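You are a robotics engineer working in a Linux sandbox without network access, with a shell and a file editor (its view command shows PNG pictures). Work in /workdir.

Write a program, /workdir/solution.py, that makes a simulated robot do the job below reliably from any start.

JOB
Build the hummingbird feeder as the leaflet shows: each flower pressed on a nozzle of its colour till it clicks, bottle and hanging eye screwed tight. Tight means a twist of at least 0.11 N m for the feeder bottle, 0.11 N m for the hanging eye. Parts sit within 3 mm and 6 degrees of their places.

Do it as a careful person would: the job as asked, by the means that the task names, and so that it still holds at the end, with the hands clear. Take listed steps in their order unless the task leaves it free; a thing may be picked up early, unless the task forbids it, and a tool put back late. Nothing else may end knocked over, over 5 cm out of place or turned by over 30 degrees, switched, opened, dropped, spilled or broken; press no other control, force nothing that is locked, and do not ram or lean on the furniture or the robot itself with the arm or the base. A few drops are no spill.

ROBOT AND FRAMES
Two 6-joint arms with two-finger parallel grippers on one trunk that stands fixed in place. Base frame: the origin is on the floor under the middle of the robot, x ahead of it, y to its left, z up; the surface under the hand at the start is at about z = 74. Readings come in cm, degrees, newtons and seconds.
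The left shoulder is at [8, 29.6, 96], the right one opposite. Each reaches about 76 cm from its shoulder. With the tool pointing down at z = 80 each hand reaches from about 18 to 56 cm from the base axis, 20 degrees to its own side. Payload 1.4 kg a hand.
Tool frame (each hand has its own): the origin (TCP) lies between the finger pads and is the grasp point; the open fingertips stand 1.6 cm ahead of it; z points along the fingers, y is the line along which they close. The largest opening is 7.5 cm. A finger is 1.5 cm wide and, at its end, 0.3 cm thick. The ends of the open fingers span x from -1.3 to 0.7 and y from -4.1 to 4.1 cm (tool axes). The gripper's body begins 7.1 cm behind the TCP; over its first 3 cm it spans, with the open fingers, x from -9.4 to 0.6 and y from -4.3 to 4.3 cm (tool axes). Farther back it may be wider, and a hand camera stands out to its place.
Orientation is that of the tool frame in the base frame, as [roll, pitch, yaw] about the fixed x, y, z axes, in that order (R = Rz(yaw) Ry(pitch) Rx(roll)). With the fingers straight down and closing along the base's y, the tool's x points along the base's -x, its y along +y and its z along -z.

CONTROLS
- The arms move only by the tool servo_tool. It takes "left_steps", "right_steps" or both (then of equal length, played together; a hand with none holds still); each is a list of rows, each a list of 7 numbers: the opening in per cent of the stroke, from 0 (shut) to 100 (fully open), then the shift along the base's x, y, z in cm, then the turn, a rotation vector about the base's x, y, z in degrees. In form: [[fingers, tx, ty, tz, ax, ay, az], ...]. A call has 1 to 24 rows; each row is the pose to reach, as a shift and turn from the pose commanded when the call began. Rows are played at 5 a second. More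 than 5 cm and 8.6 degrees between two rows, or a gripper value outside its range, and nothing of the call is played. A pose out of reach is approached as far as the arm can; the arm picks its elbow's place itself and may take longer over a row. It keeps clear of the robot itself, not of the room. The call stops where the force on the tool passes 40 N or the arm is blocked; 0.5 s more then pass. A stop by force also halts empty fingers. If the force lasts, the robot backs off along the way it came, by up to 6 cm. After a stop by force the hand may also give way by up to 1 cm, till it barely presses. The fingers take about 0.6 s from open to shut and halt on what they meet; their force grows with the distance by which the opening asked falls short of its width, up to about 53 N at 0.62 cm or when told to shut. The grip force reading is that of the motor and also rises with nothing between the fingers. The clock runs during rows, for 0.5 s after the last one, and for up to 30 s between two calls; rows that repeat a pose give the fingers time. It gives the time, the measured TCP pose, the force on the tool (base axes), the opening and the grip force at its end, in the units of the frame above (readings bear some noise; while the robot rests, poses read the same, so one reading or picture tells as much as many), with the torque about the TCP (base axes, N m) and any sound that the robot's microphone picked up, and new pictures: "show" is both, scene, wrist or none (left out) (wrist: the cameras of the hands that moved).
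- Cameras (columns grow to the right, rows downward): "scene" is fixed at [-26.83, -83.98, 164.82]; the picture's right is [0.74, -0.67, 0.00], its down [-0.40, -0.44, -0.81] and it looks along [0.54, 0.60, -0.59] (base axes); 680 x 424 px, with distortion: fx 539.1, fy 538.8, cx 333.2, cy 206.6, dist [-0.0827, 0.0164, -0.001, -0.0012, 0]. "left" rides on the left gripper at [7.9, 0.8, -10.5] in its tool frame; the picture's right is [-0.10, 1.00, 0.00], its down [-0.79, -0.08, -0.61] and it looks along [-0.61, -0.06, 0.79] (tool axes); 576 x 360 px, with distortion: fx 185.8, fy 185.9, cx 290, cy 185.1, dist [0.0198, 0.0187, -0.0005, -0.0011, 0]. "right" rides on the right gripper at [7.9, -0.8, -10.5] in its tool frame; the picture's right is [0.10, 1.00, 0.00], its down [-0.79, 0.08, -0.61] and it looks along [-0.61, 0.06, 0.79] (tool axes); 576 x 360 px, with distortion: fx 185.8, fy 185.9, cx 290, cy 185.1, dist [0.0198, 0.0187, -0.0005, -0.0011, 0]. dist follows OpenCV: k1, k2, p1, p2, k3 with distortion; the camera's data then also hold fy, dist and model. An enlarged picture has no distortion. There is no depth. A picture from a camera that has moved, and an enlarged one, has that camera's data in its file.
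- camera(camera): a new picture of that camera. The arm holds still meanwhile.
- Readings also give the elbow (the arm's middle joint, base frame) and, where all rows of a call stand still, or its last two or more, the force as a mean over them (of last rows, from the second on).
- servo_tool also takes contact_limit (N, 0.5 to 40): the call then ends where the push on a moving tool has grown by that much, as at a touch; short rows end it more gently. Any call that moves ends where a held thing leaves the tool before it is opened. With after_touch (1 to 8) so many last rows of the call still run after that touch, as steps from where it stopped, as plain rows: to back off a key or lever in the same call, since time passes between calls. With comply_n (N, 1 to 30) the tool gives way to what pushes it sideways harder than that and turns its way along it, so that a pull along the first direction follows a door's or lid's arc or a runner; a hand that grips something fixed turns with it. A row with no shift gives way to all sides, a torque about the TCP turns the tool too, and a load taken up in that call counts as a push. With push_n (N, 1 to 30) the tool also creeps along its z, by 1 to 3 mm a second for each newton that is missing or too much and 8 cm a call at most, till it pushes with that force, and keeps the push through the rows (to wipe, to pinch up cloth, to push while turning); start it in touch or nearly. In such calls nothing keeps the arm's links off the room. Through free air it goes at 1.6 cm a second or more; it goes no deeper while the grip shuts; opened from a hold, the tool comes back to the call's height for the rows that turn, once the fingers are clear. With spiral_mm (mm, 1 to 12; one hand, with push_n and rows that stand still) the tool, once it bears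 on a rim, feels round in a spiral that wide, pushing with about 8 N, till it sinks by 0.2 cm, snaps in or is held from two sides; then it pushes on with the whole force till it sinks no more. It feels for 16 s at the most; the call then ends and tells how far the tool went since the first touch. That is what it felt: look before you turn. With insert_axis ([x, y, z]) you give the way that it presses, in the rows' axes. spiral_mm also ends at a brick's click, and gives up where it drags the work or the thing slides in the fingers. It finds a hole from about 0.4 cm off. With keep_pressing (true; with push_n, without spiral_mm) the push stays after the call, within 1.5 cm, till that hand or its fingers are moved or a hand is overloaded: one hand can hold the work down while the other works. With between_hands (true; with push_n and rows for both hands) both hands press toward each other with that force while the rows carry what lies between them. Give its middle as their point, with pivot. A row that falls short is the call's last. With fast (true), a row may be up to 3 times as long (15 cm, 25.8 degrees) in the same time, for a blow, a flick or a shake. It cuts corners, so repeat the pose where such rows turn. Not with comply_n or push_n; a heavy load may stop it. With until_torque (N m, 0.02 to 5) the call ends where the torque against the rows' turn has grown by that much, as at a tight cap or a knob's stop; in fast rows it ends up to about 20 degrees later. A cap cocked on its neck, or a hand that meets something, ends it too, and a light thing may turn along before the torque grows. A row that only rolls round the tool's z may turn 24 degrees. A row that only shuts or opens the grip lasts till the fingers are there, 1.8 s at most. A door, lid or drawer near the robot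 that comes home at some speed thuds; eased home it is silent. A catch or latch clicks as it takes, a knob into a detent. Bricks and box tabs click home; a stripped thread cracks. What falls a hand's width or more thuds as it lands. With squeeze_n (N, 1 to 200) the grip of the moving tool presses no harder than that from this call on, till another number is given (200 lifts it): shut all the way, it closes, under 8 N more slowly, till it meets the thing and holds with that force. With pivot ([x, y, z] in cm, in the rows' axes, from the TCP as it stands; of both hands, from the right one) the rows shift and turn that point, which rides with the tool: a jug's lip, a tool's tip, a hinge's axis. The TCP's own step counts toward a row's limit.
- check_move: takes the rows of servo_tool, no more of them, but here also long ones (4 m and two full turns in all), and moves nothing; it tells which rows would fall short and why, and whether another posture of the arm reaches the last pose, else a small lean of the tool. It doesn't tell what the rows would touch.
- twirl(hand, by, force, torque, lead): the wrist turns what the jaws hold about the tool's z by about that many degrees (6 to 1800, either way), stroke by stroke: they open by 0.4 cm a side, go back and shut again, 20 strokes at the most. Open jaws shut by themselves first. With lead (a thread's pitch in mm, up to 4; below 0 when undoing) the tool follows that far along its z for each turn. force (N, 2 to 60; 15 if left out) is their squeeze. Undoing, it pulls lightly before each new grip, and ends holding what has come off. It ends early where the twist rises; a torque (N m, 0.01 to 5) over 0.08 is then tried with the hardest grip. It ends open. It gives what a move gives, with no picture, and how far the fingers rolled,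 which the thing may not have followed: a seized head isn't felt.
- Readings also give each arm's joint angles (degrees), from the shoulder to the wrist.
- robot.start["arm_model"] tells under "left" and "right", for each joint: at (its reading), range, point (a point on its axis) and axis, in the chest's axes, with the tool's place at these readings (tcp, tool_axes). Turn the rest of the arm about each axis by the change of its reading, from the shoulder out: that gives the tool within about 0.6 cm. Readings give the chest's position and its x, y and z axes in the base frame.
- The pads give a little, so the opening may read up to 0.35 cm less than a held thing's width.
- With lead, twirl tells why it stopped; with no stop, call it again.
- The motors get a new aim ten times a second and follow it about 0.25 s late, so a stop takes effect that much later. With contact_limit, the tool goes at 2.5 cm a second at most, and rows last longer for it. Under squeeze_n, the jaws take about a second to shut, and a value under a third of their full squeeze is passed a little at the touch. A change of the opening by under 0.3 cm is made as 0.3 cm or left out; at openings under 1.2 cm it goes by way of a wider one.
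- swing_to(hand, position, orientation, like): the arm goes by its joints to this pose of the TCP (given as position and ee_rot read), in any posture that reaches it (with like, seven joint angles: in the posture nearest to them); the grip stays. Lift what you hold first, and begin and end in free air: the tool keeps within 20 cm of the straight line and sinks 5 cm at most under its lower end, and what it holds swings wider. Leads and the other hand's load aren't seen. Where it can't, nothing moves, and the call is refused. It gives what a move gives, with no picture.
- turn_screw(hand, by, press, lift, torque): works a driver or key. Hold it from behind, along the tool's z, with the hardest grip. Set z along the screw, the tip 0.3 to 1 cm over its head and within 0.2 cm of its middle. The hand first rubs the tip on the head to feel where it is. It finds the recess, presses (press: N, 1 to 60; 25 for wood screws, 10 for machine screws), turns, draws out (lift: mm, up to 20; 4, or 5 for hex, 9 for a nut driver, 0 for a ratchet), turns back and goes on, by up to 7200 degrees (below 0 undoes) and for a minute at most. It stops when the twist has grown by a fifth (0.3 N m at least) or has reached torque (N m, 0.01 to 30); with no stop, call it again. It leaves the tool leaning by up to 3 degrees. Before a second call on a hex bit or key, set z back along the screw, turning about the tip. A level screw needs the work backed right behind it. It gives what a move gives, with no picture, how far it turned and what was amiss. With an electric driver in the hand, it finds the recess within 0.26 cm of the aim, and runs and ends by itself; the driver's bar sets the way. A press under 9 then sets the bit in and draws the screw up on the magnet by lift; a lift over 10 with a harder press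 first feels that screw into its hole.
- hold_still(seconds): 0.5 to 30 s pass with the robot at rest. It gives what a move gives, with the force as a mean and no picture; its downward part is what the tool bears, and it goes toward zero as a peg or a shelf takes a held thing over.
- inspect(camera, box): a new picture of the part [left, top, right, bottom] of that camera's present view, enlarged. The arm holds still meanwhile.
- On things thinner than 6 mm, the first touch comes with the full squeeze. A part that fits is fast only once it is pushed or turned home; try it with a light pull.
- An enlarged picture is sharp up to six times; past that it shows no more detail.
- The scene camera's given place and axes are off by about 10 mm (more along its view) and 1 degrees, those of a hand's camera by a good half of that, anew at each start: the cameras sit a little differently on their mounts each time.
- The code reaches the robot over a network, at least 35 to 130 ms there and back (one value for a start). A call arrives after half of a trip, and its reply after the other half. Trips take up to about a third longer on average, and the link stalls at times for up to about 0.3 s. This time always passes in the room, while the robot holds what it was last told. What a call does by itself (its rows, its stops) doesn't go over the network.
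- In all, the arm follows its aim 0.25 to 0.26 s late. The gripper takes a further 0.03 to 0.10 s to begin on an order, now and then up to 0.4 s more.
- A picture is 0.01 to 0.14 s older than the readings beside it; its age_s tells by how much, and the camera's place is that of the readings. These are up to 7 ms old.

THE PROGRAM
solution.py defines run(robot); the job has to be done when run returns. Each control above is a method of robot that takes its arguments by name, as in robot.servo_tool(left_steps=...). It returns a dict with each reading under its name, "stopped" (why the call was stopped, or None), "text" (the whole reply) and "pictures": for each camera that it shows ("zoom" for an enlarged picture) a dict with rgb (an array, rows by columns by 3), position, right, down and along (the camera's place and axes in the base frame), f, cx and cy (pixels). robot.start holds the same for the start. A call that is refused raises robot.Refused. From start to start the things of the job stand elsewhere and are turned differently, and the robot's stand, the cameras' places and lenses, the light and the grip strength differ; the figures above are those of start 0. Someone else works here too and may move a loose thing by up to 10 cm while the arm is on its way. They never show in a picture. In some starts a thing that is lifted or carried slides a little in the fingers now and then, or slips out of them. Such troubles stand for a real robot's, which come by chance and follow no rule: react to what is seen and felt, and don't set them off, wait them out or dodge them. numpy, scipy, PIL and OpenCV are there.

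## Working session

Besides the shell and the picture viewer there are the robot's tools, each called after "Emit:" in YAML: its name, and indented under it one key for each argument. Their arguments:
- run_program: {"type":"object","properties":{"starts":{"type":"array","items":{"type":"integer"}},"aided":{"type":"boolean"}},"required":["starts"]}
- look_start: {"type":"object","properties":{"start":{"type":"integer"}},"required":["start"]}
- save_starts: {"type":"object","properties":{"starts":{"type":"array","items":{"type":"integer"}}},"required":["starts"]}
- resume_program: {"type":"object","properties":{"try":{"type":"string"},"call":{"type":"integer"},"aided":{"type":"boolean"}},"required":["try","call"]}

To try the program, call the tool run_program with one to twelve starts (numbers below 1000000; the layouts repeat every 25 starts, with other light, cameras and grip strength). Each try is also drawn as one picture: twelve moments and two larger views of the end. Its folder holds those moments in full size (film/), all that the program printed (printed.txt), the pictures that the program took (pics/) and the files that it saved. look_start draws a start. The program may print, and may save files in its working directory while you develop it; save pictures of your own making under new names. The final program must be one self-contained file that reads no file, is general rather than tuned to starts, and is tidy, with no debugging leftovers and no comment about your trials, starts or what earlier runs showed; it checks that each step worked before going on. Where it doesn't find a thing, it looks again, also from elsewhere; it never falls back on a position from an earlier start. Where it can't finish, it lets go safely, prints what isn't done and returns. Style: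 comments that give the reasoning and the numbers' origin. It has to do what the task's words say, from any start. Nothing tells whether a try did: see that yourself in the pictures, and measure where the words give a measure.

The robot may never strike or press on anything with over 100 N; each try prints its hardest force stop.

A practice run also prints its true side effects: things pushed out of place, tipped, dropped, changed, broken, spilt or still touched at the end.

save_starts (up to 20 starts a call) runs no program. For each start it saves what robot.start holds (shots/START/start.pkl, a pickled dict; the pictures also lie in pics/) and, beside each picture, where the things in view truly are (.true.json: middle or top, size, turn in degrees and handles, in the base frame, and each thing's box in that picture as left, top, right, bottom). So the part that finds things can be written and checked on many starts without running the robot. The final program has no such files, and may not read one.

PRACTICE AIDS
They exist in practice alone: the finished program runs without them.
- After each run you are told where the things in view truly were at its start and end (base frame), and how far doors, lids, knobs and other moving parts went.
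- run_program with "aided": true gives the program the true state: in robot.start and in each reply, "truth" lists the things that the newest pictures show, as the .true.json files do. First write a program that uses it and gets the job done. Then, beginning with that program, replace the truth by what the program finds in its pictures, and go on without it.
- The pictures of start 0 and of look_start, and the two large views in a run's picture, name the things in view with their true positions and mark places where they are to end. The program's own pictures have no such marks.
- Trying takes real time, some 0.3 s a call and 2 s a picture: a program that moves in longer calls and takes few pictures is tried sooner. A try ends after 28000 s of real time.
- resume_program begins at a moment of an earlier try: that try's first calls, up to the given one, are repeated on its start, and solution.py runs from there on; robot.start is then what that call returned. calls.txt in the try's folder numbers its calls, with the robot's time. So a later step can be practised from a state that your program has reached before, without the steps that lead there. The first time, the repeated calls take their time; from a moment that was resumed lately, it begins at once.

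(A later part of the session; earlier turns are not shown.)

```bash
cd /workdir; cat dev/harness.py dev/h2.py dev/f1.py; cat dev/sm dev/lg dev/ov
```

```text
# ================= development harness (never part of the final program) =================
import pickle, time, os, traceback, sys
np.set_printoptions(precision=2, suppress=True, linewidth=200)
PARTS={'basin':BASIN,'cover':COVER,'hood':HOOD,'bottle':BOTTLE,'cup':CUP,'eye':EYE,'dish':DISH}
def true_part(t):
    n=t['name'].split()[-1]
    if n=='flower': return WHITE_FLOWER if 'white' in t['name'] else YELLOW_FLOWER
    return PARTS.get(n)
def true_pose(t):
    n=t['name'].split()[-1]
    R=rz(t['yaw']-(90 if n=='eye' else 18 if n=='flower' else 0))@ry(t['tilt'])
    return pose(np.array(t['centre'])-R@[0,0,t['size'][2]/2],R)
class Tap:
    def __init__(s,robot,n=0): s.r,s.start,s.n,s.truth,s.clock,s.last=robot,robot.start,n,robot.start.get('truth'),0,robot.start
    def __getattr__(s,name):
        if name.startswith('__') or name=='r': raise AttributeError(name)
        if name=='Refused': return s.r.Refused
        f=getattr(s.r,name)
        def call(**kw):
            t=time.time(); r=f(**kw); s.n+=1; STAT[name]=STAT.get(name,np.zeros(2))+[1,time.time()-t]
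            if r.get('truth'): s.truth=r['truth']
            s.clock=r.get('clock',s.clock); s.last=r if 'left_force' in r or 'right_force' in r else s.last
            extra={k:v for k,v in r.items() if not k.startswith(('left_','right_','chest','clock','pictures','text','truth','stopped','taken')) and 'times; it' not in k and 'joints allow' not in k}
            if name in('twirl','hold_still'):
                h=kw.get('hand','right'); print(f'   [{s.n}]',{k:v for k,v in kw.items() if 'steps' not in k},'z',r[h+'_position'][2],'F',r[h+'_force'],'T',r[h+'_torque'],'gap',r[h+'_finger_gap'],r[h+'_finger_force'])
            if r.get('stopped') or extra: print(f'   [{s.n}] {name}',r.get('stopped'),extra)
            return r
        return call
    def __getstate__(s): return dict(n=s.n)
STAT={}; LAGS=[]; SHOTS=[]; VERBOSE=[True]; TRACE=[True]
def overlay(view,fits,label):
    k=2 if view.focal[0]<300 else 1
    im=cv2.resize(view.raw[...,::-1],None,fx=k,fy=k,interpolation=cv2.INTER_CUBIC)
    for U,ok in fits:
        for u,o in zip(U,ok): cv2.circle(im,(int(((u[0]+.5)*k-.5)*16),int(((u[1]+.5)*k-.5)*16)),14,(0,255,0) if o else (255,0,255),-1,cv2.LINE_AA,4)
    cv2.putText(im,label,(4,16),0,.55,(0,255,255),1); return im
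def install(tap):
    os.makedirs('ov',exist_ok=True)
    v0=View.__init__; f0=Fit.__init__
    def vinit(s,picture,camera):
        v0(s,picture,camera); s.raw=picture['rgb']; s.picture=picture; s.n=tap.n; s.marks=[]
    def finit(s,view,solids,about,expected,doubt,others,seen=None):
        t=time.time(); f0(s,view,solids,about,expected,doubt,others,seen); STAT['fit']=STAT.get('fit',np.zeros(2))+[1,time.time()-t]
        name=next((p.name for p in (*PARTS.values(),YELLOW_FLOWER,WHITE_FLOWER) if p.solids is solids),'fingers')
        if s.count and seen is None and view.camera.name and sys._getframe(1).f_code.co_name=='match': SHOTS.append(dict(n=view.n,cam=view.camera.name,C=view.T.copy(),name=name,expected=expected,doubt=doubt,T=s.T,quality=s.quality,count=s.count,about=about,others=[(next((p.name for p in (*PARTS.values(),YELLOW_FLOWER,WHITE_FLOWER) if p.solids is b),None) or [(type(k).__name__,k.colour,getattr(k,'corners',None),getattr(k,'profile',None),getattr(k,'T',None)) for k in b],T) for b,T in others]))
        quiet=sys._getframe(1).f_code.co_name=='fit_near'
        if s.count and not quiet:
            o=s.outline()
            if len(o):
                U=view.pixels(apply(s.T,o.local)); E,w=o.edges(U,2.); view.marks.append((U,(length(E-U)<s.tolerance*1.3)&(w>.3)))
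                cv2.imwrite(f'ov/{view.n:04d}.jpg',overlay(view,view.marks,f'{view.n} {view.camera.name}'))
        if VERBOSE[0] and not quiet: print(f'      fit[{view.n}] {view.camera.name} {name} n{s.count} q{s.quality:.2f} s{s.surprise:.1f} d{s.change} sd{np.sqrt(np.diag(doubt))[:3]} -> {np.sqrt(np.diag(s.covariance))[:3] if s.count else 0}')
    s0=Arm.send
    def send(s,poses,**o):
        s0(s,poses,**o); r=tap.last
        if TRACE[0]:
            h=s.side; d=change_between(poses[-1],forward(h,s.q))
            print(f'   [{tap.n}] {h[0]} n{len(poses)} at{s.place} off{d[:3]} F{r[h+"_force"]} T{r[h+"_torque"]} g{s.gap}',o or '',r.get('heard') or '')
    Arm.send=send
    r0=Bench.route
    def route(s,arm,T,w):
        t=time.time(); way=r0(s,arm,T,w); STAT['route']=STAT.get('route',np.zeros(2))+[1,time.time()-t]
        if way is None or len(way)>1: print('   route',w,round(time.time()-t,1),way and (len(way),[forward(arm.side,q)[:3,3].astype(int).tolist() for q in way[::5]]))
        return way
    Bench.route=route
    View.__init__=vinit; Fit.__init__=finit
def seed(job,tap,noise=.7):
    """start from the truth, blurred"""
    rng=np.random.default_rng(0); free=[t for t in job.things if not t.known]
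    for t in tap.truth:
        part=true_part(t)
        if part is None:
            continue
        if any(k.part is part and k.known and length(k.middle-t['centre'])<3.5 for k in job.things): continue
        th=next((k for k in free if k.part is part),None)
        if th: free.remove(th); th.put(None,shifted(true_pose(t),np.r_[rng.normal(size=2)*noise,0]),on_table(1.,6) if part is not EYE else [1,1,.05,2,2,6])
def compare(job,tap):
    for t in tap.truth:
        part=true_part(t); c=[k for k in job.things if k.part is part and k.known]
        if c:
            k=min(c,key=lambda k:length(k.middle-t['centre'])); print('   ',k.name,'true',t['centre'],t['yaw'],t['tilt'],'err',k.middle-apply(true_pose(t),k.about),'axis',round(angle_between(k.pose()[:3,2],true_pose(t)[:3,2]),1))
def show_truth(tap,*names):
    print('   truth:','; '.join(f"{t['name']} {t['centre']} y{t['yaw']} t{t['tilt']}" for t in tap.truth or [] if any(n in t['name'] for n in names)))
def snap(job,tap,label,camera=None,points=None):
    v=job.picture(camera or job.scene,points); cv2.imwrite(f'ov/{v.n:04d}.jpg',overlay(v,[],f'{v.n} {label}')); return v
def freeze(job):
    for v in job.lenses.values(): v.rgb=v.tints=v.raw=None
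    for a in job.arms: a.reply={k:v for k,v in a.reply.items() if k!='pictures'}
def state_of(job):
    def ref(o): return None if o is None else ('arm',o.side) if isinstance(o,Arm) else ('thing',job.things.index(o))
    def plain(o): return {k:v for k,v in vars(o).items() if k in('q','opening','slack','bias','way','command','aim','gap','T','own','rests')}
    return dict(x=job.beliefs.x,P=job.beliefs.P,scene=job.scene.T,extra={k:v for k,v in vars(job).items() if isinstance(v,(int,float,bool,str,np.ndarray))},
        arms=[(plain(a),a.camera.T,ref(a.held)) for a in job.arms],things=[(plain(t),ref(t.parent),{k:v for k,v in vars(t).items() if isinstance(v,(int,float,bool))}) for t in job.things])
def restore(job,S):
    def deref(r): return None if r is None else getattr(job,r[1]) if r[0]=='arm' else job.things[r[1]]
    job.beliefs.x,job.beliefs.P,job.scene.T=S['x'],S['P'],S['scene']
    if len(S['things'])==12: job.dish.own=job.beliefs.add(np.zeros(6))
    pass; vars(job).update(S['extra'])
    for a,(d,T,h) in zip(job.arms,S['arms']): vars(a).update(d); a.aim=d.get('aim',a.q); a.camera.T=T; a.held=deref(h)
    for t,(d,p,e) in zip(job.things,S['things']): vars(t).update(d); vars(t).update(e); t.parent=deref(p); t.T=np.eye(4) if t.T is None else t.T
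def checkpoint(job,tap,name):
    S=state_of(job); S['n']=tap.n; S['pictures']=job.first_pictures
    pickle.dump(S,open(f'cp_{name}.pkl','wb')); print(f'CHECKPOINT {name} call {tap.n} clock {tap.clock}')
def begin(robot,cls,resume=None):
    tap=Tap(robot); install(tap)
    if resume:
        S=pickle.load(open(resume,'rb')); tap.start=dict(robot.start); tap.start['pictures']=S['pictures']; tap.n=S['n']
        for side in SIDE:
            for k,v in (('_torque',[0,0,0]),('_ee_rot',[180,0,180]),('_position',[30,20*SIDE[side],96]),('_finger_gap',7.5)): tap.start.setdefault(side+k,v)
    job=cls(tap); job.first_pictures=tap.start['pictures']
    if resume: restore(job,S)
    return job,tap
def run(robot):
    import sys
    t=time.time(); out=sys.stdout; sys.stdout=open('log.txt','w',buffering=1); err=''
    try: experiment(robot)
    except Exception: err=traceback.format_exc()[-900:]; print(err)
    print('stat',{k:v.round().tolist() for k,v in STAT.items()},'real',round(time.time()-t))
    pickle.dump([k for k in SHOTS if k['count']],open('shots.pkl','wb'))
    pickle.dump(LAGS,open('lags.pkl','wb'))
    sys.stdout=out; print(err or ''.join(open('log.txt').readlines()[-2:]))

# ---- whole-job harness
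import io
class Pk(pickle.Pickler):
    def persistent_id(s,o):
        if isinstance(o,Tap): return ('tap',)
        if isinstance(o,Part): return ('g',next(k for k,v in globals().items() if v is o))
        if isinstance(o,type) and globals().get(o.__name__) is o and o.__name__!='Rotation': return ('g',o.__name__)
        if isinstance(o,np.ndarray):
            if o is STANDING: return ('g','STANDING')
            if o.ndim==3 and o.size>10000: return ('none',)
class Un(pickle.Unpickler):
    def persistent_load(s,p): return s.tap if p[0]=='tap' else None if p[0]=='none' else globals()[p[1]]
def save_job(job,tap,name,left):
    with open(f'cp_{name.replace(" ","_")}.pkl','wb') as f: Pk(f).dump((job,tap.n,left))
def load_job(path,tap):
    u=Un(open(path,'rb')); u.tap=tap; job,n,left=u.load()
    if tap is not None: tap.n=n
    return job,left
def truth_of(tap,thing):
    c=[t for t in tap.truth or [] if true_part(t) is thing.part]
    return min(c,key=lambda t:length(thing.middle-t['centre'])) if c else None
def rel_err(tap,a,b):
    ta,tb=truth_of(tap,a),truth_of(tap,b)
    if not(ta and tb): return ''
    A,B=true_pose(ta),true_pose(tb)
    return f'err{(a.place-b.place)-(A[:3,3]-B[:3,3])} tilt{ta["tilt"]}'
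def trace(cls,name,after=None):
    f=getattr(cls,name)
    def g(s,*a,**k):
        tap=s.robot; desc=' '.join(getattr(x,'name',None) or getattr(x,'side',None) or (f'{x.thing.name} slant{x.slant:.0f} tilt{angle_between(x.T[:3,2],-UP):.0f} at{x.T[:3,3].round().astype(int)}' if isinstance(x,Grasp) else '') for x in a)
        if after is None: print(f'  [{tap.n}] {name} {desc}')
        r=f(s,*a,**k)
        if after: print(f'  [{tap.n}] {name} {desc}',after(s,tap,r,*a))
        return r
    setattr(cls,name,g)
def instrument():
    for n in('pick','fetch','draw','recover','put_away','regrip'): trace(Assembly,n)
    trace(Assembly,'close_on',lambda s,tap,r,arm,g:f'gap {arm.gap}')
    trace(Assembly,'carry',lambda s,tap,r,arm,g:f'q{arm.q.round().astype(int)} tilt{angle_between(arm.pose()[:3,2],-UP):.0f} slid{s.beliefs.x[arm.held.own]}')
    trace(Assembly,'align',lambda s,tap,r,arm,goal,seat,*a:f'off{s.offset(arm,goal,seat)} '+rel_err(tap,arm.held,goal.host))
    trace(Assembly,'thread_on',lambda s,tap,r,arm,goal,*a:f'off{s.offset(arm,goal,r)}')
    trace(Assembly,'press',lambda s,tap,r,arm:f'{r} F{tap.last[arm.side+"_force"]}')
    trace(Assembly,'height_of',lambda s,tap,r,arm,t:f'{r:.2f} '+rel_err(tap,t,t.parent))
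    trace(Assembly,'set_down',lambda s,tap,r,*a:'')
    trace(Assembly,'stroke',lambda s,tap,r,arm,host,push:f'push{push} {r} z{arm.place[2]:.2f} {s.turned[BOTTLE]}/{s.turned[EYE]}')
def whole(robot,resume=None,stop=None):
    tap=Tap(robot); install(tap); instrument()
    if resume: job,left=load_job(resume,tap)
    else: job=Assembly(tap); left=len(job.steps())
    steps=job.steps()[-left:]
    while steps:
        name=steps[0][0]; print('STEP',name,'call',tap.n,'clock',tap.clock)
        if not job.attempt(*steps[0]): break
        steps.pop(0); save_job(job,tap,name,len(steps)); print('DONE',name,'call',tap.n)
        if name.startswith('find') and tap.truth: compare(job,tap)
        if name==stop: break
    else: job.attempt('clearing the hands',job.clear_hands)
    job.picture(job.scene,apply(job.basin.pose(),grid([-9,9],[-9,9],[0,25])))
    print('END left:',[s[0] for s in steps],'calls',tap.n,'clock',tap.clock)
def experiment(robot): whole(robot)
#!/bin/bash
# sm RUN [from-pattern]: the steps without fits and moves
cut -c1-${3:-190} /workdir/runs/$1*/log.txt | grep -v "^      fit\|^   \[[0-9]*\] [lr] n\|^   route\|^DONE" | sed -n "/${2:-STEP}/,\$p"
#!/bin/bash
# lg RUN [grep -v pattern]
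cut -c1-${3:-200} /workdir/runs/$1*/log.txt | grep -v "${2:-^$}"
#!/usr/bin/env python3
# ov RUN cols width call numbers or ranges...
import sys,glob,cv2,os
sys.path.insert(0,'/workdir/dev')
from mont import mont
run=sorted(glob.glob(f'/workdir/runs/{sys.argv[1]}*'))[-1];cols,w=int(sys.argv[2]),int(sys.argv[3]);ims=[]
fs=sorted(glob.glob(run+'/ov/*.jpg'))
for a in sys.argv[4:]:
    lo,hi=map(int,(a+'-'+a).split('-')[:2])
    for f in fs:
        if lo<=int(os.path.basename(f)[:4])<=hi:
            im=cv2.imread(f);ims.append(cv2.resize(im,(w,int(w*.625)),interpolation=cv2.INTER_AREA))
print(len(ims),[os.path.basename(f)[:4] for f in fs][-60:] if not ims else '');mont(ims,cols,'/workdir/pics/a.png')
```

```bash
cd /workdir; ls runs | tail -12; tail -30 solution.py | cut -c1-220; cut -c1-220 runs/029*/log.txt | tail -40; sed -n 110,135p runs/026_start60/calls.txt | cut -c1-200
```

```text
025_start35
025_start36
026_start51
026_start53
026_start60
027_start51
027_start55
027_start60
028_start51
028_start55
028_start60
029_start60
def run(robot):
    g=0
    def step(dz,dx=0,dy=0):
        r=robot.servo_tool(left_steps=[[0,dx/2,dy/2,dz/2,0,0,0],[0,dx,dy,dz,0,0,0]],show='wrist')
        t=[(k['name'][:6],k['centre'][2],k['tilt']) for k in r['truth'] if 'cover' in k['name'] or 'yellow' in k['name'] and k['centre'][2]>76]
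        print(r['left_position'],r['left_force'][2],r.get('heard'),t)
        return r
    for k in range(7): step(-.4)
    for k in range(6): r=step(-.7,-.2,.1)
    print(r['text'][:600])
    for k in range(4): step(2.2,.3,-.15)
110 156.1 s servo_tool
111 157.8 s servo_tool
112 159.8 s servo_tool
113 159.9 s inspect
114 160.0 s camera
115 160.3 s inspect
116 162.1 s servo_tool
117 163.6 s servo_tool
118 165.6 s servo_tool
119 165.7 s inspect
120 165.9 s camera
121 166.2 s inspect
122 169.5 s servo_tool
123 171.7 s servo_tool
124 173.4 s servo_tool
125 175.2 s servo_tool
126 177.0 s servo_tool
127 178.6 s servo_tool
128 180.8 s servo_tool
129 182.3 s servo_tool
130 182.4 s camera
131 182.7 s inspect
132 183.0 s inspect
133 186.8 s servo_tool
134 186.8 s camera
135 188.5 s servo_toolcut: 'runs/029*/log.txt': No such file or directory
```

```bash
cd /workdir; for r in 027 028; do echo == $r; cut -c1-200 runs/$r*/log.txt | tail -22; done; grep -n "snap" runs/026_start5*/log.txt | cut -c1-220 | head -20
```

```text
== 027

stat {'route': [10.0, 0.0], 'servo_tool': [23.0, 48.0], 'inspect': [11.0, 14.0], 'fit': [195.0, 10.0], 'camera': [6.0, 5.0]} real 82
Traceback (most recent call last):
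  File "solution.py", line 2031, in run
    try: experiment(robot)
         ~~~~~~~~~~^^^^^^^
  File "solution.py", line 2108, in experiment
    R.append(dict(side=arm.side,j=j,s=s,q=arm.q,way=arm.way.copy(),mid=apply(f.T,thing.about),T=f.T,C=v.T,quality=f.quality,cmd=arm.command,F=tap.last[arm.side+'_force'],Tq=tap.last[arm.side+'_torque'
                                                                                                                                              ~~~~~~~~^^^^^^^^^^^^^^^^^^^
KeyError: 'left_force'

stat {'route': [10.0, 0.0], 'servo_tool': [23.0, 47.0], 'inspect': [11.0, 22.0], 'fit': [425.0, 20.0], 'camera': [6.0, 6.0]} real 100
Traceback (most recent call last):
  File "solution.py", line 2031, in run
    try: experiment(robot)
         ~~~~~~~~~~^^^^^^^
  File "solution.py", line 2108, in experiment
    R.append(dict(side=arm.side,j=j,s=s,q=arm.q,way=arm.way.copy(),mid=apply(f.T,thing.about),T=f.T,C=v.T,quality=f.quality,cmd=arm.command,F=tap.last[arm.side+'_force'],Tq=tap.last[arm.side+'_torque'
                                                                                                                                              ~~~~~~~~^^^^^^^^^^^^^^^^^^^
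KeyError: 'left_force'

stat {'route': [11.0, 0.0], 'servo_tool': [24.0, 49.0], 'inspect': [18.0, 27.0], 'fit': [418.0, 19.0], 'camera': [7.0, 6.0]} real 108
== 028
   [151] servo_tool None {'left hand out of reach, approached as far as the arm can': 'row 1 (row 1: joint 4 at its end (1 is at the shoulder); short by 0.4 cm and 3.0 degrees)'}
stat {'route': [30.0, 1.0], 'servo_tool': [234.0, 291.0], 'inspect': [58.0, 52.0], 'fit': [242.0, 13.0], 'camera': [6.0, 5.0]} real 367
   [151] servo_tool None {'left hand out of reach, approached as far as the arm can': 'row 1 (row 1: joint 4 at its end (1 is at the shoulder); short by 0.5 cm and 3.0 degrees)'}
stat {'route': [30.0, 1.0], 'servo_tool': [234.0, 290.0], 'inspect': [58.0, 61.0], 'fit': [464.0, 22.0], 'camera': [6.0, 7.0]} real 385
   [292] servo_tool None {'right hand out of reach, approached as far as the arm can': 'row 1 (row 1: joint 4 at its end (1 is at the shoulder); short by 0.4 cm and 3.0 degrees)'}
stat {'route': [31.0, 1.0], 'servo_tool': [236.0, 282.0], 'inspect': [65.0, 62.0], 'fit': [474.0, 21.0], 'camera': [7.0, 6.0]} real 380
runs/026_start51/log.txt:306:   [142] servo_tool None {'heard': 'snap'}
runs/026_start51/log.txt:307:   [142] l n7 at[30.69 -7.5  79.22] off[ 0.54 -0.77  4.77] F[-2.0, 4.8, 15.8] T[-0.16, -0.17, -0.06] g2.96  snap
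runs/026_start51/log.txt:360:   [168] servo_tool None {'heard': 'snap'}
runs/026_start51/log.txt:361:   [168] l n7 at[30.28  0.53 79.6 ] off[ 0.88 -0.3   3.51] F[1.5, -1.2, 15.5] T[-0.15, 0.08, -0.04] g2.94  snap
runs/026_start51/log.txt:421:   [198] servo_tool None {'heard': 'snap'}
runs/026_start51/log.txt:422:   [198] l n10 at[23.92 -4.03 79.16] off[ 0.1  -0.18  1.4 ] F[1.6, -1.3, 6.8] T[-0.23, 0.02, -0.01] g2.96  snap
runs/026_start53/log.txt:289:   [135] servo_tool None {'heard': 'snap'}
runs/026_start53/log.txt:290:   [135] l n7 at[32.52 -3.4  79.36] off[ 1.9  -0.61  4.31] F[-3.7, 4.7, 14.2] T[-0.24, -0.1, -0.05] g2.96  snap
runs/026_start53/log.txt:369:   [176] servo_tool None {'heard': 'snap'}
runs/026_start53/log.txt:370:   [176] l n13 at[ 32.4  -11.51  79.34] off[ 1.19 -0.86  2.65] F[3.6, -5.7, 7.9] T[-0.01, -0.02, 0.03] g2.96  snap
runs/026_start53/log.txt:444:   [209] servo_tool None {'heard': 'snap'}
runs/026_start53/log.txt:445:   [209] l n12 at[25.56 -7.97 80.2 ] off[ 0.3  -0.29  2.29] F[-2.2, 2.1, 7.2] T[0.09, -0.13, -0.06] g2.92  snap
runs/026_start53/log.txt:542:   [247] servo_tool None {'heard': 'snap'}
runs/026_start53/log.txt:543:   [247] l n11 at[27.39 -3.4  79.9 ] off[ 0.63 -0.48  1.84] F[0.6, -1.4, 8.3] T[0.07, -0.14, 0.0] g2.96  snap
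runs/026_start53/log.txt:631:   [278] servo_tool None {'heard': 'snap'}
runs/026_start53/log.txt:632:   [278] l n12 at[ 27.59 -11.45  79.79] off[ 0.61 -0.79  2.67] F[-2.3, 6.6, 5.0] T[-0.16, -0.02, -0.05] g2.96  snap
runs/026_start53/log.txt:751:   [329] servo_tool None {'heard': 'snap'}
runs/026_start53/log.txt:752:   [329] l n14 at[33.93 -6.77 79.59] off[ 1.58 -1.1   3.32] F[1.1, -2.0, 8.1] T[-0.19, 0.09, 0.01] g2.96  snap
```

```bash
cd /workdir; cat runs/029_start60/printed.txt | cut -c1-220; grep -n "\] l n\|press\|align\|thread_on\|snap\|height_of\|STEP" runs/026_start60/log.txt | sed -n '/STEP yellow flower 1/,$p' | head -90 | cut -c1-200
```

```text
[32.73, -9.24, 81.57] 1.0 None [('feeder', 77.5, 0), ('yellow', 79.2, 0)]
[32.72, -9.27, 81.21] 1.6 None [('feeder', 77.5, 0), ('yellow', 78.8, 0)]
[32.76, -9.31, 80.92] 2.7 None [('feeder', 77.5, 0), ('yellow', 78.5, 0)]
[32.74, -9.32, 80.46] 2.5 None [('feeder', 77.5, 0), ('yellow', 78.1, 0)]
[32.75, -9.35, 80.42] 4.0 None [('feeder', 77.5, 0), ('yellow', 78.1, 0)]
[32.74, -9.34, 80.4] 5.5 None [('feeder', 77.5, 0), ('yellow', 78.1, 0)]
[32.72, -9.36, 80.4] 6.8 None [('feeder', 77.5, 0), ('yellow', 78.1, 0)]
[32.69, -9.36, 80.36] 8.5 None [('feeder', 77.5, 0), ('yellow', 78.1, 0)]
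[32.67, -9.36, 80.34] 9.8 None [('feeder', 77.5, 0), ('yellow', 78.0, 0)]
[32.63, -9.37, 80.26] 13.2 None [('feeder', 77.5, 0), ('yellow', 78.0, 0)]
[32.6, -9.39, 80.22] 14.7 None [('feeder', 77.5, 0), ('yellow', 78.0, 0)]
[32.61, -9.38, 80.2] 16.6 None [('feeder', 77.5, 0), ('yellow', 78.0, 0)]
[32.56, -9.4, 80.15] 18.6 None [('feeder', 77.5, 0), ('yellow', 78.0, 0)]
clock: 179.0
left_position: [32.56, -9.4, 80.15]
left_ee_rot: [-179.5, 4.5, 127.0]
left_force: [2.8, -0.6, 18.6]
left_torque: [-0.01, 0.08, -0.06]
left_finger_gap: 2.95
left_finger_force: 32.7
left_joint angles: [55.7, 61.3, 0.0, 52.1, 62.1, 89.7, 2.6]
left_elbow: [20.19, 9.19, 108.71]
right_position: [16.07, -56.08, 99.47]
right_ee_rot: [-178.9, 0.0, 108.1]
right_force: [0.5, -0.8, 0.6]
right_torque: [0.03, 0.01, 0.04]
right_finger_gap: 2.54
right_finger_force: 0.0
right_joint angles: [-68.7, 11.4, 0.0, 88.7, 80.0, 91.1, 3.2]
right_elbow: [8.58, -36.69, 121.89]
left joints allow a turn about 
[32.62, -9.4, 80.24] 9.8 None [('feeder', 77.5, 0), ('yellow', 78.1, 0)]
[32.61, -9.27, 80.38] 3.1 None [('feeder', 77.5, 0), ('yellow', 78.1, 1)]
[32.42, -8.88, 81.17] 0.5 None [('feeder', 77.5, 0), ('yellow', 78.8, 3)]
[32.63, -9.16, 83.54] -0.8 None [('feeder', 77.5, 0), ('yellow', 81.2, 4)]
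209:STEP yellow flower 1 call 91 clock 124.8
212:   [93] l n28 at[50.12 39.86 80.03] off[ 0.88 -0.73  1.2 ] F[-8.3, -2.1, 0.9] T[-0.02, -0.05, -0.04] g4.57  
214:   [95] l n5 at[49.73 40.81 79.55] off[0.82 0.46 1.11] F[-2.2, -1.5, 0.6] T[-0.06, -0.01, 0.03] g4.57  
215:   [96] l n5 at[49.48 40.67 79.39] off[0.64 0.36 0.84] F[-2.4, -1.7, -0.2] T[-0.06, 0.04, 0.05] g4.57  
216:   [97] l n7 at[49.67 40.82 79.71] off[0.75 0.48 0.98] F[2.0, -0.1, 2.0] T[-0.06, 0.05, 0.03] g4.57  
218:   [99] l n7 at[49.43 40.75 79.56] off[0.55 0.45 0.82] F[3.0, -0.4, 1.2] T[-0.03, 0.02, 0.03] g4.57  
219:   [100] l n7 at[49.56 40.74 79.72] off[0.58 0.44 0.89] F[-6.8, -3.0, 0.1] T[-0.05, -0.02, 0.02] g4.57  
220:   [101] l n5 at[49.68 40.84 76.81] off[0.72 0.72 1.18] F[0.8, -0.4, 1.1] T[0.0, 0.03, 0.02] g4.57  
221:   [102] l n3 at[49.58 40.82 76.6 ] off[0.62 0.7  0.97] F[4.3, 0.9, 2.5] T[0.04, 0.09, 0.0] g2.95 {'squeeze_n': 40} 
223:   [103] l n6 at[49.67 40.84 79.82] off[-0.07  0.56 -0.72] F[-1.3, -0.8, -2.8] T[0.01, -0.04, 0.0] g2.95  
226:   [105] l n20 at[31.46 -7.18 81.54] off[ 0.16  0.92 -0.3 ] F[1.5, -1.7, -1.2] T[-0.04, -0.02, -0.04] g2.95  
235:   [109] l n5 at[32.78 -8.16 82.16] off[1.59 0.02 1.87] F[0.8, 0.0, 1.3] T[0.06, 0.0, -0.01] g2.95  
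236:   [110] l n5 at[32.77 -8.05 81.55] off[1.78 0.02 1.77] F[1.6, 0.0, 1.4] T[0.06, 0.02, -0.02] g2.95  
237:   [111] l n6 at[32.4  -7.76 81.08] off[1.6  0.29 1.43] F[2.0, -2.4, 1.4] T[0.09, -0.05, 0.01] g2.95  
238:   [112] l n7 at[32.57 -8.   81.52] off[1.73 0.22 1.76] F[-3.1, 4.2, -0.3] T[-0.02, -0.07, -0.02] g2.95  
246:   [116] l n5 at[32.62 -8.15 81.6 ] off[1.86 0.1  1.89] F[0.6, -0.9, 1.2] T[0.05, -0.04, -0.04] g2.95  
247:   [117] l n5 at[32.46 -7.92 80.96] off[1.79 0.21 1.37] F[2.8, -2.6, 0.6] T[0.04, -0.03, -0.04] g2.95  
248:   [118] l n7 at[32.44 -8.05 81.36] off[1.75 0.13 1.53] F[1.4, -0.2, 1.3] T[0.04, -0.04, -0.03] g2.95  
256:  [121] align left    off[-0.02  0.    1.46] err[-0.07  0.08  0.01] tilt0
257:   [122] l n12 at[32.29 -7.93 79.81] off[ 1.67 -0.31  3.05] F[-4.1, 7.2, 4.9] T[-0.1, 0.03, -0.04] g2.95  
258:  [122] thread_on left   off[-0.18  0.1  -0.07]
259:   [123] l n8 at[32.22 -7.97 79.68] off[ 2.17 -1.1   5.92] F[0.8, -1.6, 13.9] T[-0.08, 0.09, -0.02] g2.95  
260:   [124] l n6 at[32.2  -7.95 79.56] off[ 2.49 -1.66  7.71] F[0.4, 0.4, 20.1] T[-0.05, 0.08, -0.04] g2.95  
261:   [125] l n6 at[32.09 -7.83 79.23] off[ 2.76 -2.2   9.25] F[4.0, -2.0, 25.6] T[0.01, 0.01, -0.03] g2.95  
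262:   [126] l n6 at[32.03 -7.81 78.92] off[ 3.12 -2.9  10.78] F[2.2, -2.6, 30.9] T[0.01, 0.06, -0.02] g2.95  
263:  [126] press left False F[2.2, -2.6, 30.9]
264:   [127] l n5 at[32.25 -7.97 79.63] off[1.63 0.18 1.05] F[7.2, -7.9, 1.0] T[-0.04, 0.02, -0.03] g2.95  
265:   [128] l n3 at[32.36 -7.89 79.6 ] off[1.74 0.27 1.02] F[1.1, -1.9, 0.7] T[0.0, 0.03, -0.02] g4.16  
266:   [129] l n5 at[32.26 -8.   83.01] off[ 1.33  0.55 -0.05] F[0.0, 0.0, -2.2] T[-0.05, -0.02, -0.05] g4.16  
274:  [132] height_of left yellow flower 0.07 err[-0.11  0.08  0.13] tilt0
277:STEP yellow flower 2 call 132 clock 182.3
281:   [133] l n17 at[55.56 25.82 80.95] off[ 1.59 -5.15  2.79] F[-0.4, -0.3, 1.4] T[0.04, -0.05, 0.06] g4.66  
293:   [135] l n3 at[54.72 31.61 79.48] off[0.11 0.84 0.2 ] F[12.8, -0.5, -1.4] T[0.0, 0.04, 0.03] g4.66  
295:   [137] l n5 at[54.66 31.35 80.01] off[0.51 0.39 1.86] F[-2.9, 0.3, 0.5] T[-0.02, 0.02, 0.0] g4.66  
296:   [138] l n5 at[54.85 31.75 79.63] off[0.7  0.82 1.49] F[-1.9, -0.7, 1.4] T[-0.04, 0.01, 0.04] g4.66  
297:   [139] l n5 at[54.62 31.99 76.4 ] off[0.6  1.04 1.39] F[3.3, -0.3, 1.7] T[0.01, 0.05, 0.02] g4.66  
298:   [140] l n3 at[54.7  32.04 76.4 ] off[0.67 1.09 1.39] F[5.4, -1.1, 2.7] T[-0.05, 0.05, -0.03] g2.95 {'squeeze_n': 40} 
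300:   [141] l n6 at[55.19 32.   80.55] off[0.4  1.09 0.53] F[0.2, 0.3, -1.5] T[-0.04, 0.0, -0.05] g2.95  
303:   [143] l n21 at[26.62  0.58 81.93] off[0.54 1.5  0.6 ] F[4.8, -6.9, -0.2] T[0.03, 0.03, -0.03] g2.95  
314:   [147] l n5 at[27.58 -1.01 81.01] off[ 1.75 -0.37  1.65] F[1.7, -0.1, 2.0] T[0.02, -0.01, -0.03] g2.95  
324:   [151] l n5 at[27.7  -1.04 81.09] off[ 1.87 -0.41  1.7 ] F[0.9, -1.1, 1.0] T[0.01, -0.02, 0.0] g2.95  
325:   [152] l n5 at[27.51 -0.93 80.99] off[ 1.75 -0.34  1.63] F[1.5, -2.6, 0.5] T[0.04, -0.03, -0.05] g2.95  
326:   [153] l n5 at[27.77 -1.11 81.02] off[ 1.97 -0.49  1.66] F[0.5, -0.5, 1.5] T[0.04, -0.01, -0.04] g2.95  
327:   [154] l n5 at[27.54 -1.13 81.02] off[ 1.82 -0.62  1.64] F[-0.6, -0.2, 2.4] T[0.05, -0.02, -0.03] g2.95  
337:   [158] l n5 at[27.66 -0.92 81.05] off[ 1.9  -0.48  1.62] F[1.5, 0.5, 2.6] T[0.04, -0.03, -0.08] g2.95  
338:   [159] l n5 at[27.43 -0.87 80.86] off[ 1.71 -0.4   1.43] F[1.2, -0.1, 1.3] T[0.02, 0.02, -0.05] g2.95  
339:   [160] l n5 at[27.67 -0.96 81.22] off[ 1.87 -0.43  1.69] F[3.0, -2.8, 1.2] T[0.08, -0.01, -0.04] g2.95  
340:   [161] l n5 at[27.64 -0.95 81.09] off[ 1.9  -0.43  1.66] F[0.6, 0.7, 2.2] T[0.02, 0.0, 0.0] g2.95  
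350:  [164] align left    off[0.07 0.03 1.53] err[-0.02 -0.09  0.06] tilt1
351:   [165] l n10 at[27.4  -0.74 79.59] off[ 1.96 -0.55  2.67] F[1.1, -0.9, 7.1] T[-0.01, -0.02, -0.03] g2.95  
352:  [165] thread_on left   off[-0.2   0.24  0.06]
353:   [166] l n6 at[27.27 -0.77 79.47] off[ 2.33 -1.2   4.61] F[0.6, -0.8, 15.3] T[-0.08, -0.09, -0.02] g2.95  
354:   [167] l n4 at[27.26 -0.72 79.37] off[ 2.61 -1.51  5.82] F[2.2, -2.5, 20.9] T[0.05, -0.13, -0.02] g2.95  
355:   [168] l n4 at[27.15 -0.67 79.25] off[ 2.81 -1.86  6.99] F[0.2, 0.2, 25.2] T[-0.02, -0.04, 0.03] g2.95  
356:   [169] l n4 at[26.99 -0.48 78.96] off[ 2.98 -2.1   7.96] F[0.5, -0.8, 30.0] T[-0.1, -0.02, -0.02] g2.95  
357:  [169] press left False F[0.5, -0.8, 30.0]
358:   [170] l n3 at[27.23 -0.68 79.6 ] off[ 2.15 -0.75  2.24] F[2.4, -2.5, 5.2] T[0.01, 0.11, -0.03] g2.95  
359:   [171] l n3 at[27.31 -0.63 79.64] off[ 2.23 -0.7   2.28] F[0.8, -0.2, 0.5] T[0.01, 0.02, 0.01] g4.16  
360:   [172] l n6 at[27.2  -0.8  82.79] off[1.21 0.1  0.15] F[-1.8, 1.2, -2.6] T[-0.03, -0.03, -0.03] g4.16  
370:  [175] height_of left yellow flower 0.04 err[ 0.12 -0.09  0.06] tilt0
373:STEP yellow flower 3 call 175 clock 232.7
376:   [176] l n15 at[57.2  17.14 79.32] off[ 1.11 -0.41  1.3 ] F[-13.2, 2.3, 0.7] T[0.04, 0.03, 0.0] g4.64  
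378:   [178] l n4 at[56.82 18.47 78.9 ] off[0.83 1.37 0.92] F[1.1, -0.2, -0.4] T[-0.01, 0.04, -0.06] g4.64  
379:   [179] l n5 at[57.07 18.58 79.88] off[0.99 1.48 1.49] F[-6.3, 2.8, -1.2] T[-0.01, 0.0, -0.02] g4.64  
380:   [180] l n5 at[56.89 18.62 79.57] off[0.79 1.54 1.25] F[-5.8, 2.4, -0.2] T[0.0, 0.03, -0.03] g4.64  
381:   [181] l n5 at[57.34 18.5  80.23] off[1.19 1.42 1.92] F[3.4, 0.3, 0.9] T[0.05, 0.06, -0.05] g4.64  
383:   [183] l n5 at[57.34 18.63 80.03] off[1.24 1.54 1.92] F[-0.9, 1.8, -0.3] T[0.0, 0.08, -0.03] g4.64  
384:   [184] l n5 at[57.08 18.59 79.73] off[0.98 1.52 1.65] F[-12.9, 2.9, 0.0] T[-0.01, -0.04, -0.07] g4.64  
385:   [185] l n5 at[57.07 18.69 79.78] off[0.92 1.61 1.66] F[-6.4, 1.3, 0.3] T[-0.01, 0.03, -0.07] g4.64  
386:   [186] l n5 at[57.13 18.57 79.81] off[0.94 1.54 1.71] F[-9.2, 2.6, -0.2] T[-0.01, 0.06, -0.07] g4.64  
388:   [188] l n5 at[57.5  18.42 80.07] off[1.27 1.41 1.97] F[0.4, 0.5, 1.3] T[0.03, 0.06, -0.05] g4.64  
389:   [189] l n5 at[57.06 18.54 79.68] off[0.87 1.49 1.57] F[-0.8, 1.0, 0.3] T[-0.01, 0.06, -0.01] g4.64  
390:   [190] l n5 at[57.01 18.69 79.74] off[0.88 1.61 1.68] F[-7.9, 2.1, 0.0] T[-0.03, 0.09, -0.06] g4.64  
391:   [191] l n5 at[57.14 18.35 79.79] off[1.03 1.27 1.81] F[-8.2, 2.4, -0.2] T[-0.06, 0.01, -0.06] g4.64  
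392:   [192] l n5 at[57.86 18.1  76.94] off[1.44 1.2  2.23] F[1.4, 0.1, 1.2] T[-0.02, 0.03, -0.03] g4.64  
395:   [193] l n2 at[58.24 17.92 77.4 ] off[0.91 1.49 0.77] F[4.4, -0.9, -0.4] T[0.05, 0.07, -0.05] g4.64  
396:   [194] l n3 at[58.26 17.91 77.39] off[0.93 1.48 0.76] F[1.8, 1.2, -1.1] T[0.04, 0.06, -0.04] g5.85  
397:   [195] l n5 at[56.65 18.71 79.24] off[1.16 1.01 0.66] F[6.8, -1.5, -0.6] T[-0.02, -0.06, 0.04] g5.85  
406:   [198] l n27 at[57.07 17.62 80.07] off[0.18 0.45 1.97] F[-1.7, 0.0, 1.3] T[-0.03, -0.04, -0.02] g4.64  
414:   [201] l n12 at[57.06 17.96 79.62] off[0.92 1.33 0.58] F[7.2, -0.5, -0.7] T[0.01, 0.03, 0.03] g4.64  
416:   [203] l n3 at[56.98 18.01 79.73] off[0.76 1.06 1.58] F[-2.2, -0.2, -0.6] T[0.0, 0.04, 0.07] g4.64  
417:   [204] l n5 at[57.21 17.83 80.09] off[1.05 0.86 2.02] F[-1.2, -0.1, -0.1] T[0.05, 0.06, 0.04] g4.64  
418:   [205] l n5 at[56.9  17.88 79.84] off[0.96 0.82 2.05] F[2.0, -0.9, 0.2] T[-0.01, 0.11, 0.02] g4.64  
419:   [206] l n5 at[57.57 17.93 76.74] off[1.23 0.74 2.31] F[0.1, -1.0, 2.8] T[0.0, 0.03, 0.07] g4.64  
420:   [207] l n3 at[57.54 18.07 76.54] off[1.21 0.89 2.1 ] F[-3.1, 1.4, 1.4] T[0.02, -0.04, 0.0] g2.93 {'squeeze_n': 40} 
422:   [208] l n5 at[56.1  18.08 78.84] off[0.96 1.35 0.5 ] F[2.4, -0.2, -2.1] T[0.02, -0.08, 0.05] g2.93  
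425:   [211] l n35 at[23.81 -7.22 82.64] off[1.49 0.56 2.17] F[0.0, -0.1, 1.8] T[-0.02, -0.02, 0.04] g2.93  
438:   [215] l n5 at[24.33 -8.42 81.4 ] off[ 1.7  -0.46  1.91] F[0.6, 0.9, 2.2] T[0.05, 0.06, -0.04] g2.93  
439:   [216] l n5 at[24.37 -8.42 81.33] off[ 1.79 -0.48  1.88] F[1.8, 0.3, 1.9] T[-0.01, 0.03, -0.05] g2.93  
440:   [217] l n5 at[24.19 -8.37 81.21] off[ 1.65 -0.45  1.76] F[0.2, 1.4, 1.6] T[0.0, 0.02, -0.03] g2.93  
```

```bash
cd /workdir; dev/ov 026_start60 3 520 106-108 119-121 130-132; ls runs/029_start60 runs/029_start60/pics | head -40
```

```text
9 
runs/029_start60:
calls.txt
film
film.png
pics
printed.txt
solution.py

runs/029_start60/pics:
145_zoom.json
145_zoom.png
146_left.json
146_left.png
147_left.json
147_left.png
148_left.json
148_left.png
149_left.json
149_left.png
150_left.json
150_left.png
151_left.json
151_left.png
152_left.json
152_left.png
153_left.json
153_left.png
154_left.json
154_left.png
156_left.json
156_left.png
157_left.json
157_left.png
158_left.json
158_left.png
159_left.json
159_left.png
160_left.json
160_left.png
161_left.json
```

View /workdir/pics/a.png

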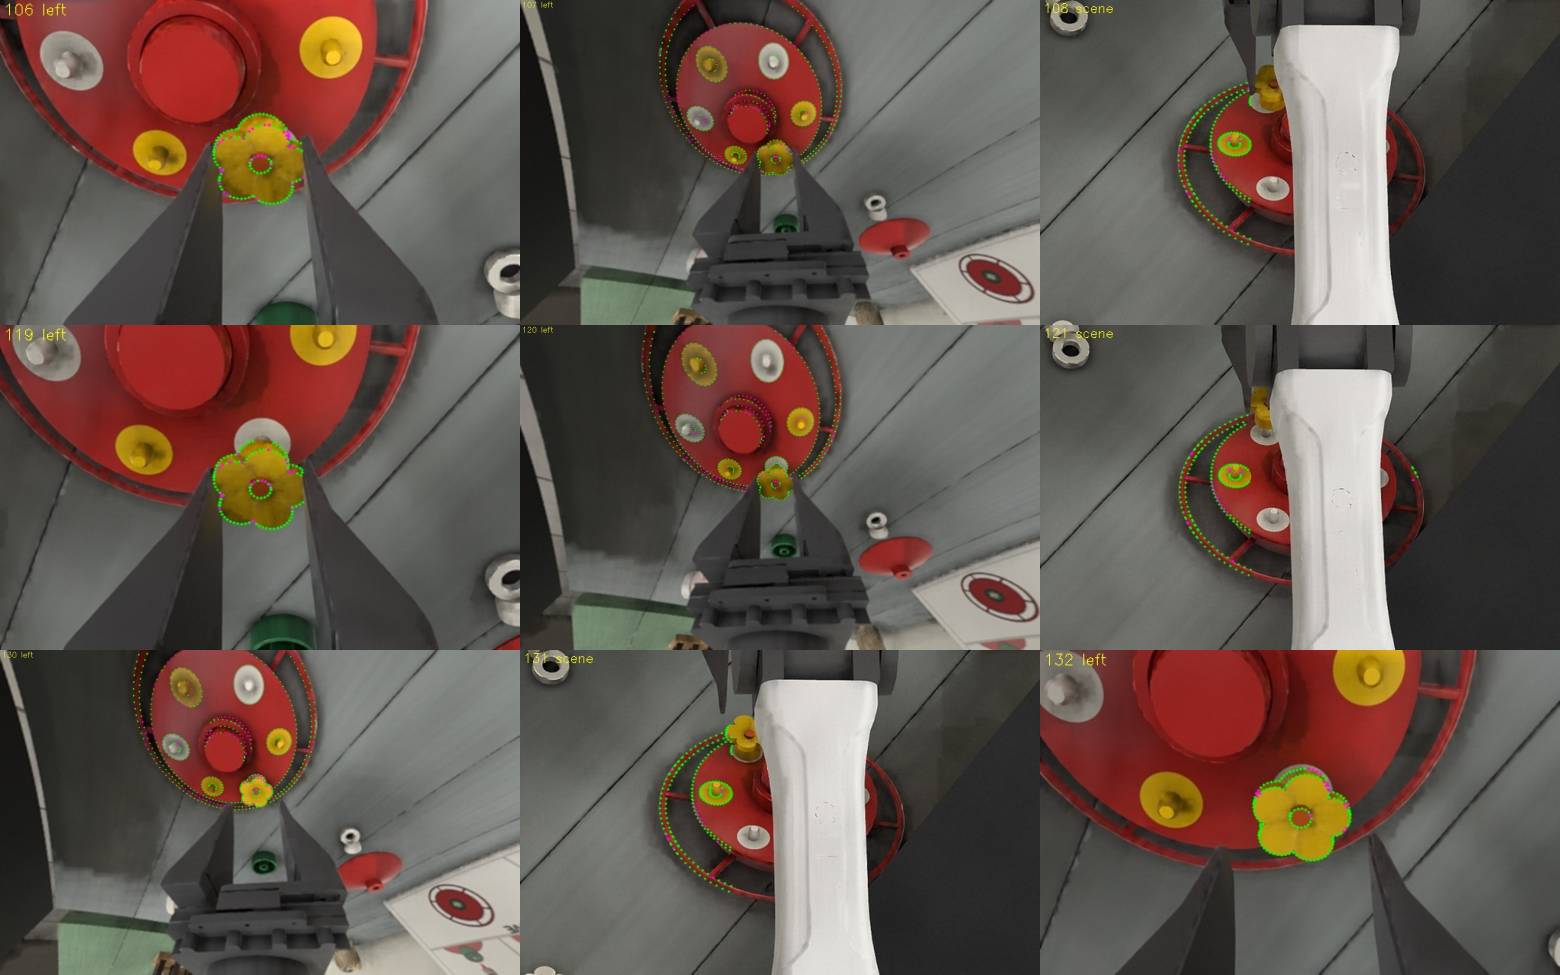

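```bash
cd /workdir
cat dev/core.py dev/off.py dev/rec.py dev/mont.py | cut -c1-200; ls runs/026_start51/pics | head -5; cat runs/026_start51/pics/$(ls runs/026_start51/pics | grep json | sed -n 30p)
```

```text
import glob,pickle,sys,time
exec(''.join(open(f).read() for f in sorted(glob.glob('/workdir/src/*.py'))))
np.set_printoptions(precision=2,suppress=True,linewidth=200)
from mont import mont
ALL={p.name:p for p in (BASIN,COVER,HOOD,BOTTLE,CUP,EYE,YELLOW_FLOWER,WHITE_FLOWER)}
class Fixed:
    def __init__(s,T,name='x'): s.T,s.name=T,name
    def pose(s,x=None): return s.T
def view_of(pic,T=None):
    v=View(pic,Fixed(picture_pose(pic) if T is None else T)); v.raw=pic['rgb']; return v
def others_of(sh):
    return [(ALL[b].solids if isinstance(b,str) else [Block(c,co) if k=='Block' else Lathe(c,pr,T2) for k,c,co,pr,T2 in b],T) for b,T in sh['others']]
def crop(view,fit,size=330,label='',span=None):
    c=apply(fit.T,fit.about); o=fit.outline(); U=view.pixels(apply(fit.T,o.local)); u=view.pixels(c)
    if len(o): u=(U.min(0)+U.max(0))/2; span=span or np.ptp(U,axis=0).max()*1.15+8
    k=size/(span or 60); M=np.array([[k,0,size/2-k*u[0]],[0,k,size/2-k*u[1]]]); im=cv2.warpAffine(view.raw[...,::-1],M,(size,size),flags=cv2.INTER_CUBIC)
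    if len(o):
        E,w=o.edges(U,2.)
        for p,ok in zip(U@M[:,:2].T+M[:,2],(length(E-U)<fit.tolerance*1.3)&(w>.3)): cv2.circle(im,(int(p[0]*16),int(p[1]*16)),16,(0,255,0) if ok else (255,0,255),-1,cv2.LINE_AA,4)
    cv2.putText(im,label,(4,14),0,.45,(0,255,255),1); return im
from core import *
exec(open('/workdir/dev/harness.py').read()); exec(open('/workdir/dev/h2.py').read())
def offline(cp,cls):
    S=pickle.load(open(cp,'rb')); st=dict(pictures=S['pictures'])
    for side in SIDE: st.update({side+'_torque':[0,0,0],side+'_ee_rot':[180,0,180],side+'_position':[30,20*SIDE[side],96],side+'_finger_gap':7.5})
    job=cls(type('R',(),dict(start=st))); restore(job,S); return job
from off import *
def load(s):
    d=glob.glob(f'/workdir/runs/025_start{s}')[0]; REC,TR=pickle.load(open(d+'/rec.pkl','rb')); T=[]
    for tr in TR:
        for t in tr or []:
            if not any(k['name']==t['name'] and length(np.subtract(k['centre'],t['centre']))<1 for k in T): T.append(t)
    return d,REC,T
import sys,pickle,cv2,numpy as np,fnmatch
def mont(ims,cols,out,scale=1):
    h=max(i.shape[0] for i in ims);w=max(i.shape[1] for i in ims)
    ims=[cv2.copyMakeBorder(i,0,h-i.shape[0],0,w-i.shape[1],cv2.BORDER_CONSTANT) for i in ims]
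    while len(ims)%cols: ims.append(np.zeros_like(ims[0]))
    m=np.vstack([np.hstack(ims[i:i+cols]) for i in range(0,len(ims),cols)])
    if scale!=1: m=cv2.resize(m,None,fx=scale,fy=scale,interpolation=cv2.INTER_AREA if scale<1 else cv2.INTER_CUBIC)
    cv2.imwrite(out,m)
if __name__=='__main__':
    L=pickle.load(open(sys.argv[1]+'/log.pkl','rb'));ims=[]
    for e in L:
        if any(fnmatch.fnmatch(e['name'],p) for p in sys.argv[4:]):
            im=e['pic']['rgb'][...,::-1].copy();cv2.putText(im,e['name'],(4,16),0,.55,(0,255,255),1);ims.append(im)
    mont(ims,int(sys.argv[2]),'/workdir/pics/a.png',float(sys.argv[3]))
000_left.json
000_left.png
000_right.json
000_right.png
000_scene.json
{"position": [49.73, -12.45, 87.77], "right": [-0.4053, 0.9123, -0.0582], "down": [0.3108, 0.1974, 0.9298], "along": [0.8598, 0.3588, -0.3636], "f": 185.8, "cx": 290.0, "cy": 185.1, "fy": 185.9, "dist": [0.0198, 0.0187, -0.0005, -0.0011, 0], "model": "radial", "age_s": 0.016}
```

```bash
cd /workdir; ls runs/026_start51/pics | grep png | sed -n '1,14p;120,126p' | tr '\n' ' '; ls runs/026_start51/ov | sed -n '1,10p;100,108p' | tr '\n' ' '; grep -n "camera\|inspect" runs/026_start51/calls.txt | head -12; ls runs/026_start51/pics | grep -c png;  grep -c "camera\|inspect" runs/026_start51/calls.txt; cat runs/026_start51/pics/$(ls runs/026_start51/pics | grep zoom.json | sed -n 30p)
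```

```text
000_left.png 000_right.png 000_scene.png 004_zoom.png 005_zoom.png 006_zoom.png 007_zoom.png 009_zoom.png 010_zoom.png 019_zoom.png 021_zoom.png 022_right.png 025_right.png 027_right.png 329_zoom.png 330_zoom.png 331_left.png 333_zoom.png 334_zoom.png 335_zoom.png 0003.jpg 0004.jpg 0005.jpg 0006.jpg 0007.jpg 0008.jpg 0015.jpg 0017.jpg 0018.jpg 0020.jpg 0258.jpg 0260.jpg 0261.jpg 0262.jpg 0264.jpg 0265.jpg 0271.jpg 0273.jpg 0278.jpg 3:3 7.4 s inspect
4:4 9.7 s inspect
5:5 11.3 s inspect
6:6 13.0 s inspect
7:7 13.5 s inspect
8:8 14.2 s inspect
15:15 24.9 s inspect
17:17 26.7 s inspect
18:18 26.9 s camera
20:20 30.0 s camera
22:22 33.2 s camera
30:30 46.2 s inspect
125
122
{"position": [26.35, -3.19, 96.32], "right": [-0.0785, 0.9969, -0.0031], "down": [0.9689, 0.077, 0.2354], "along": [0.2349, 0.0154, -0.9719], "f": 441.6, "cx": 296.5, "cy": 256.5, "age_s": 0.021}
```

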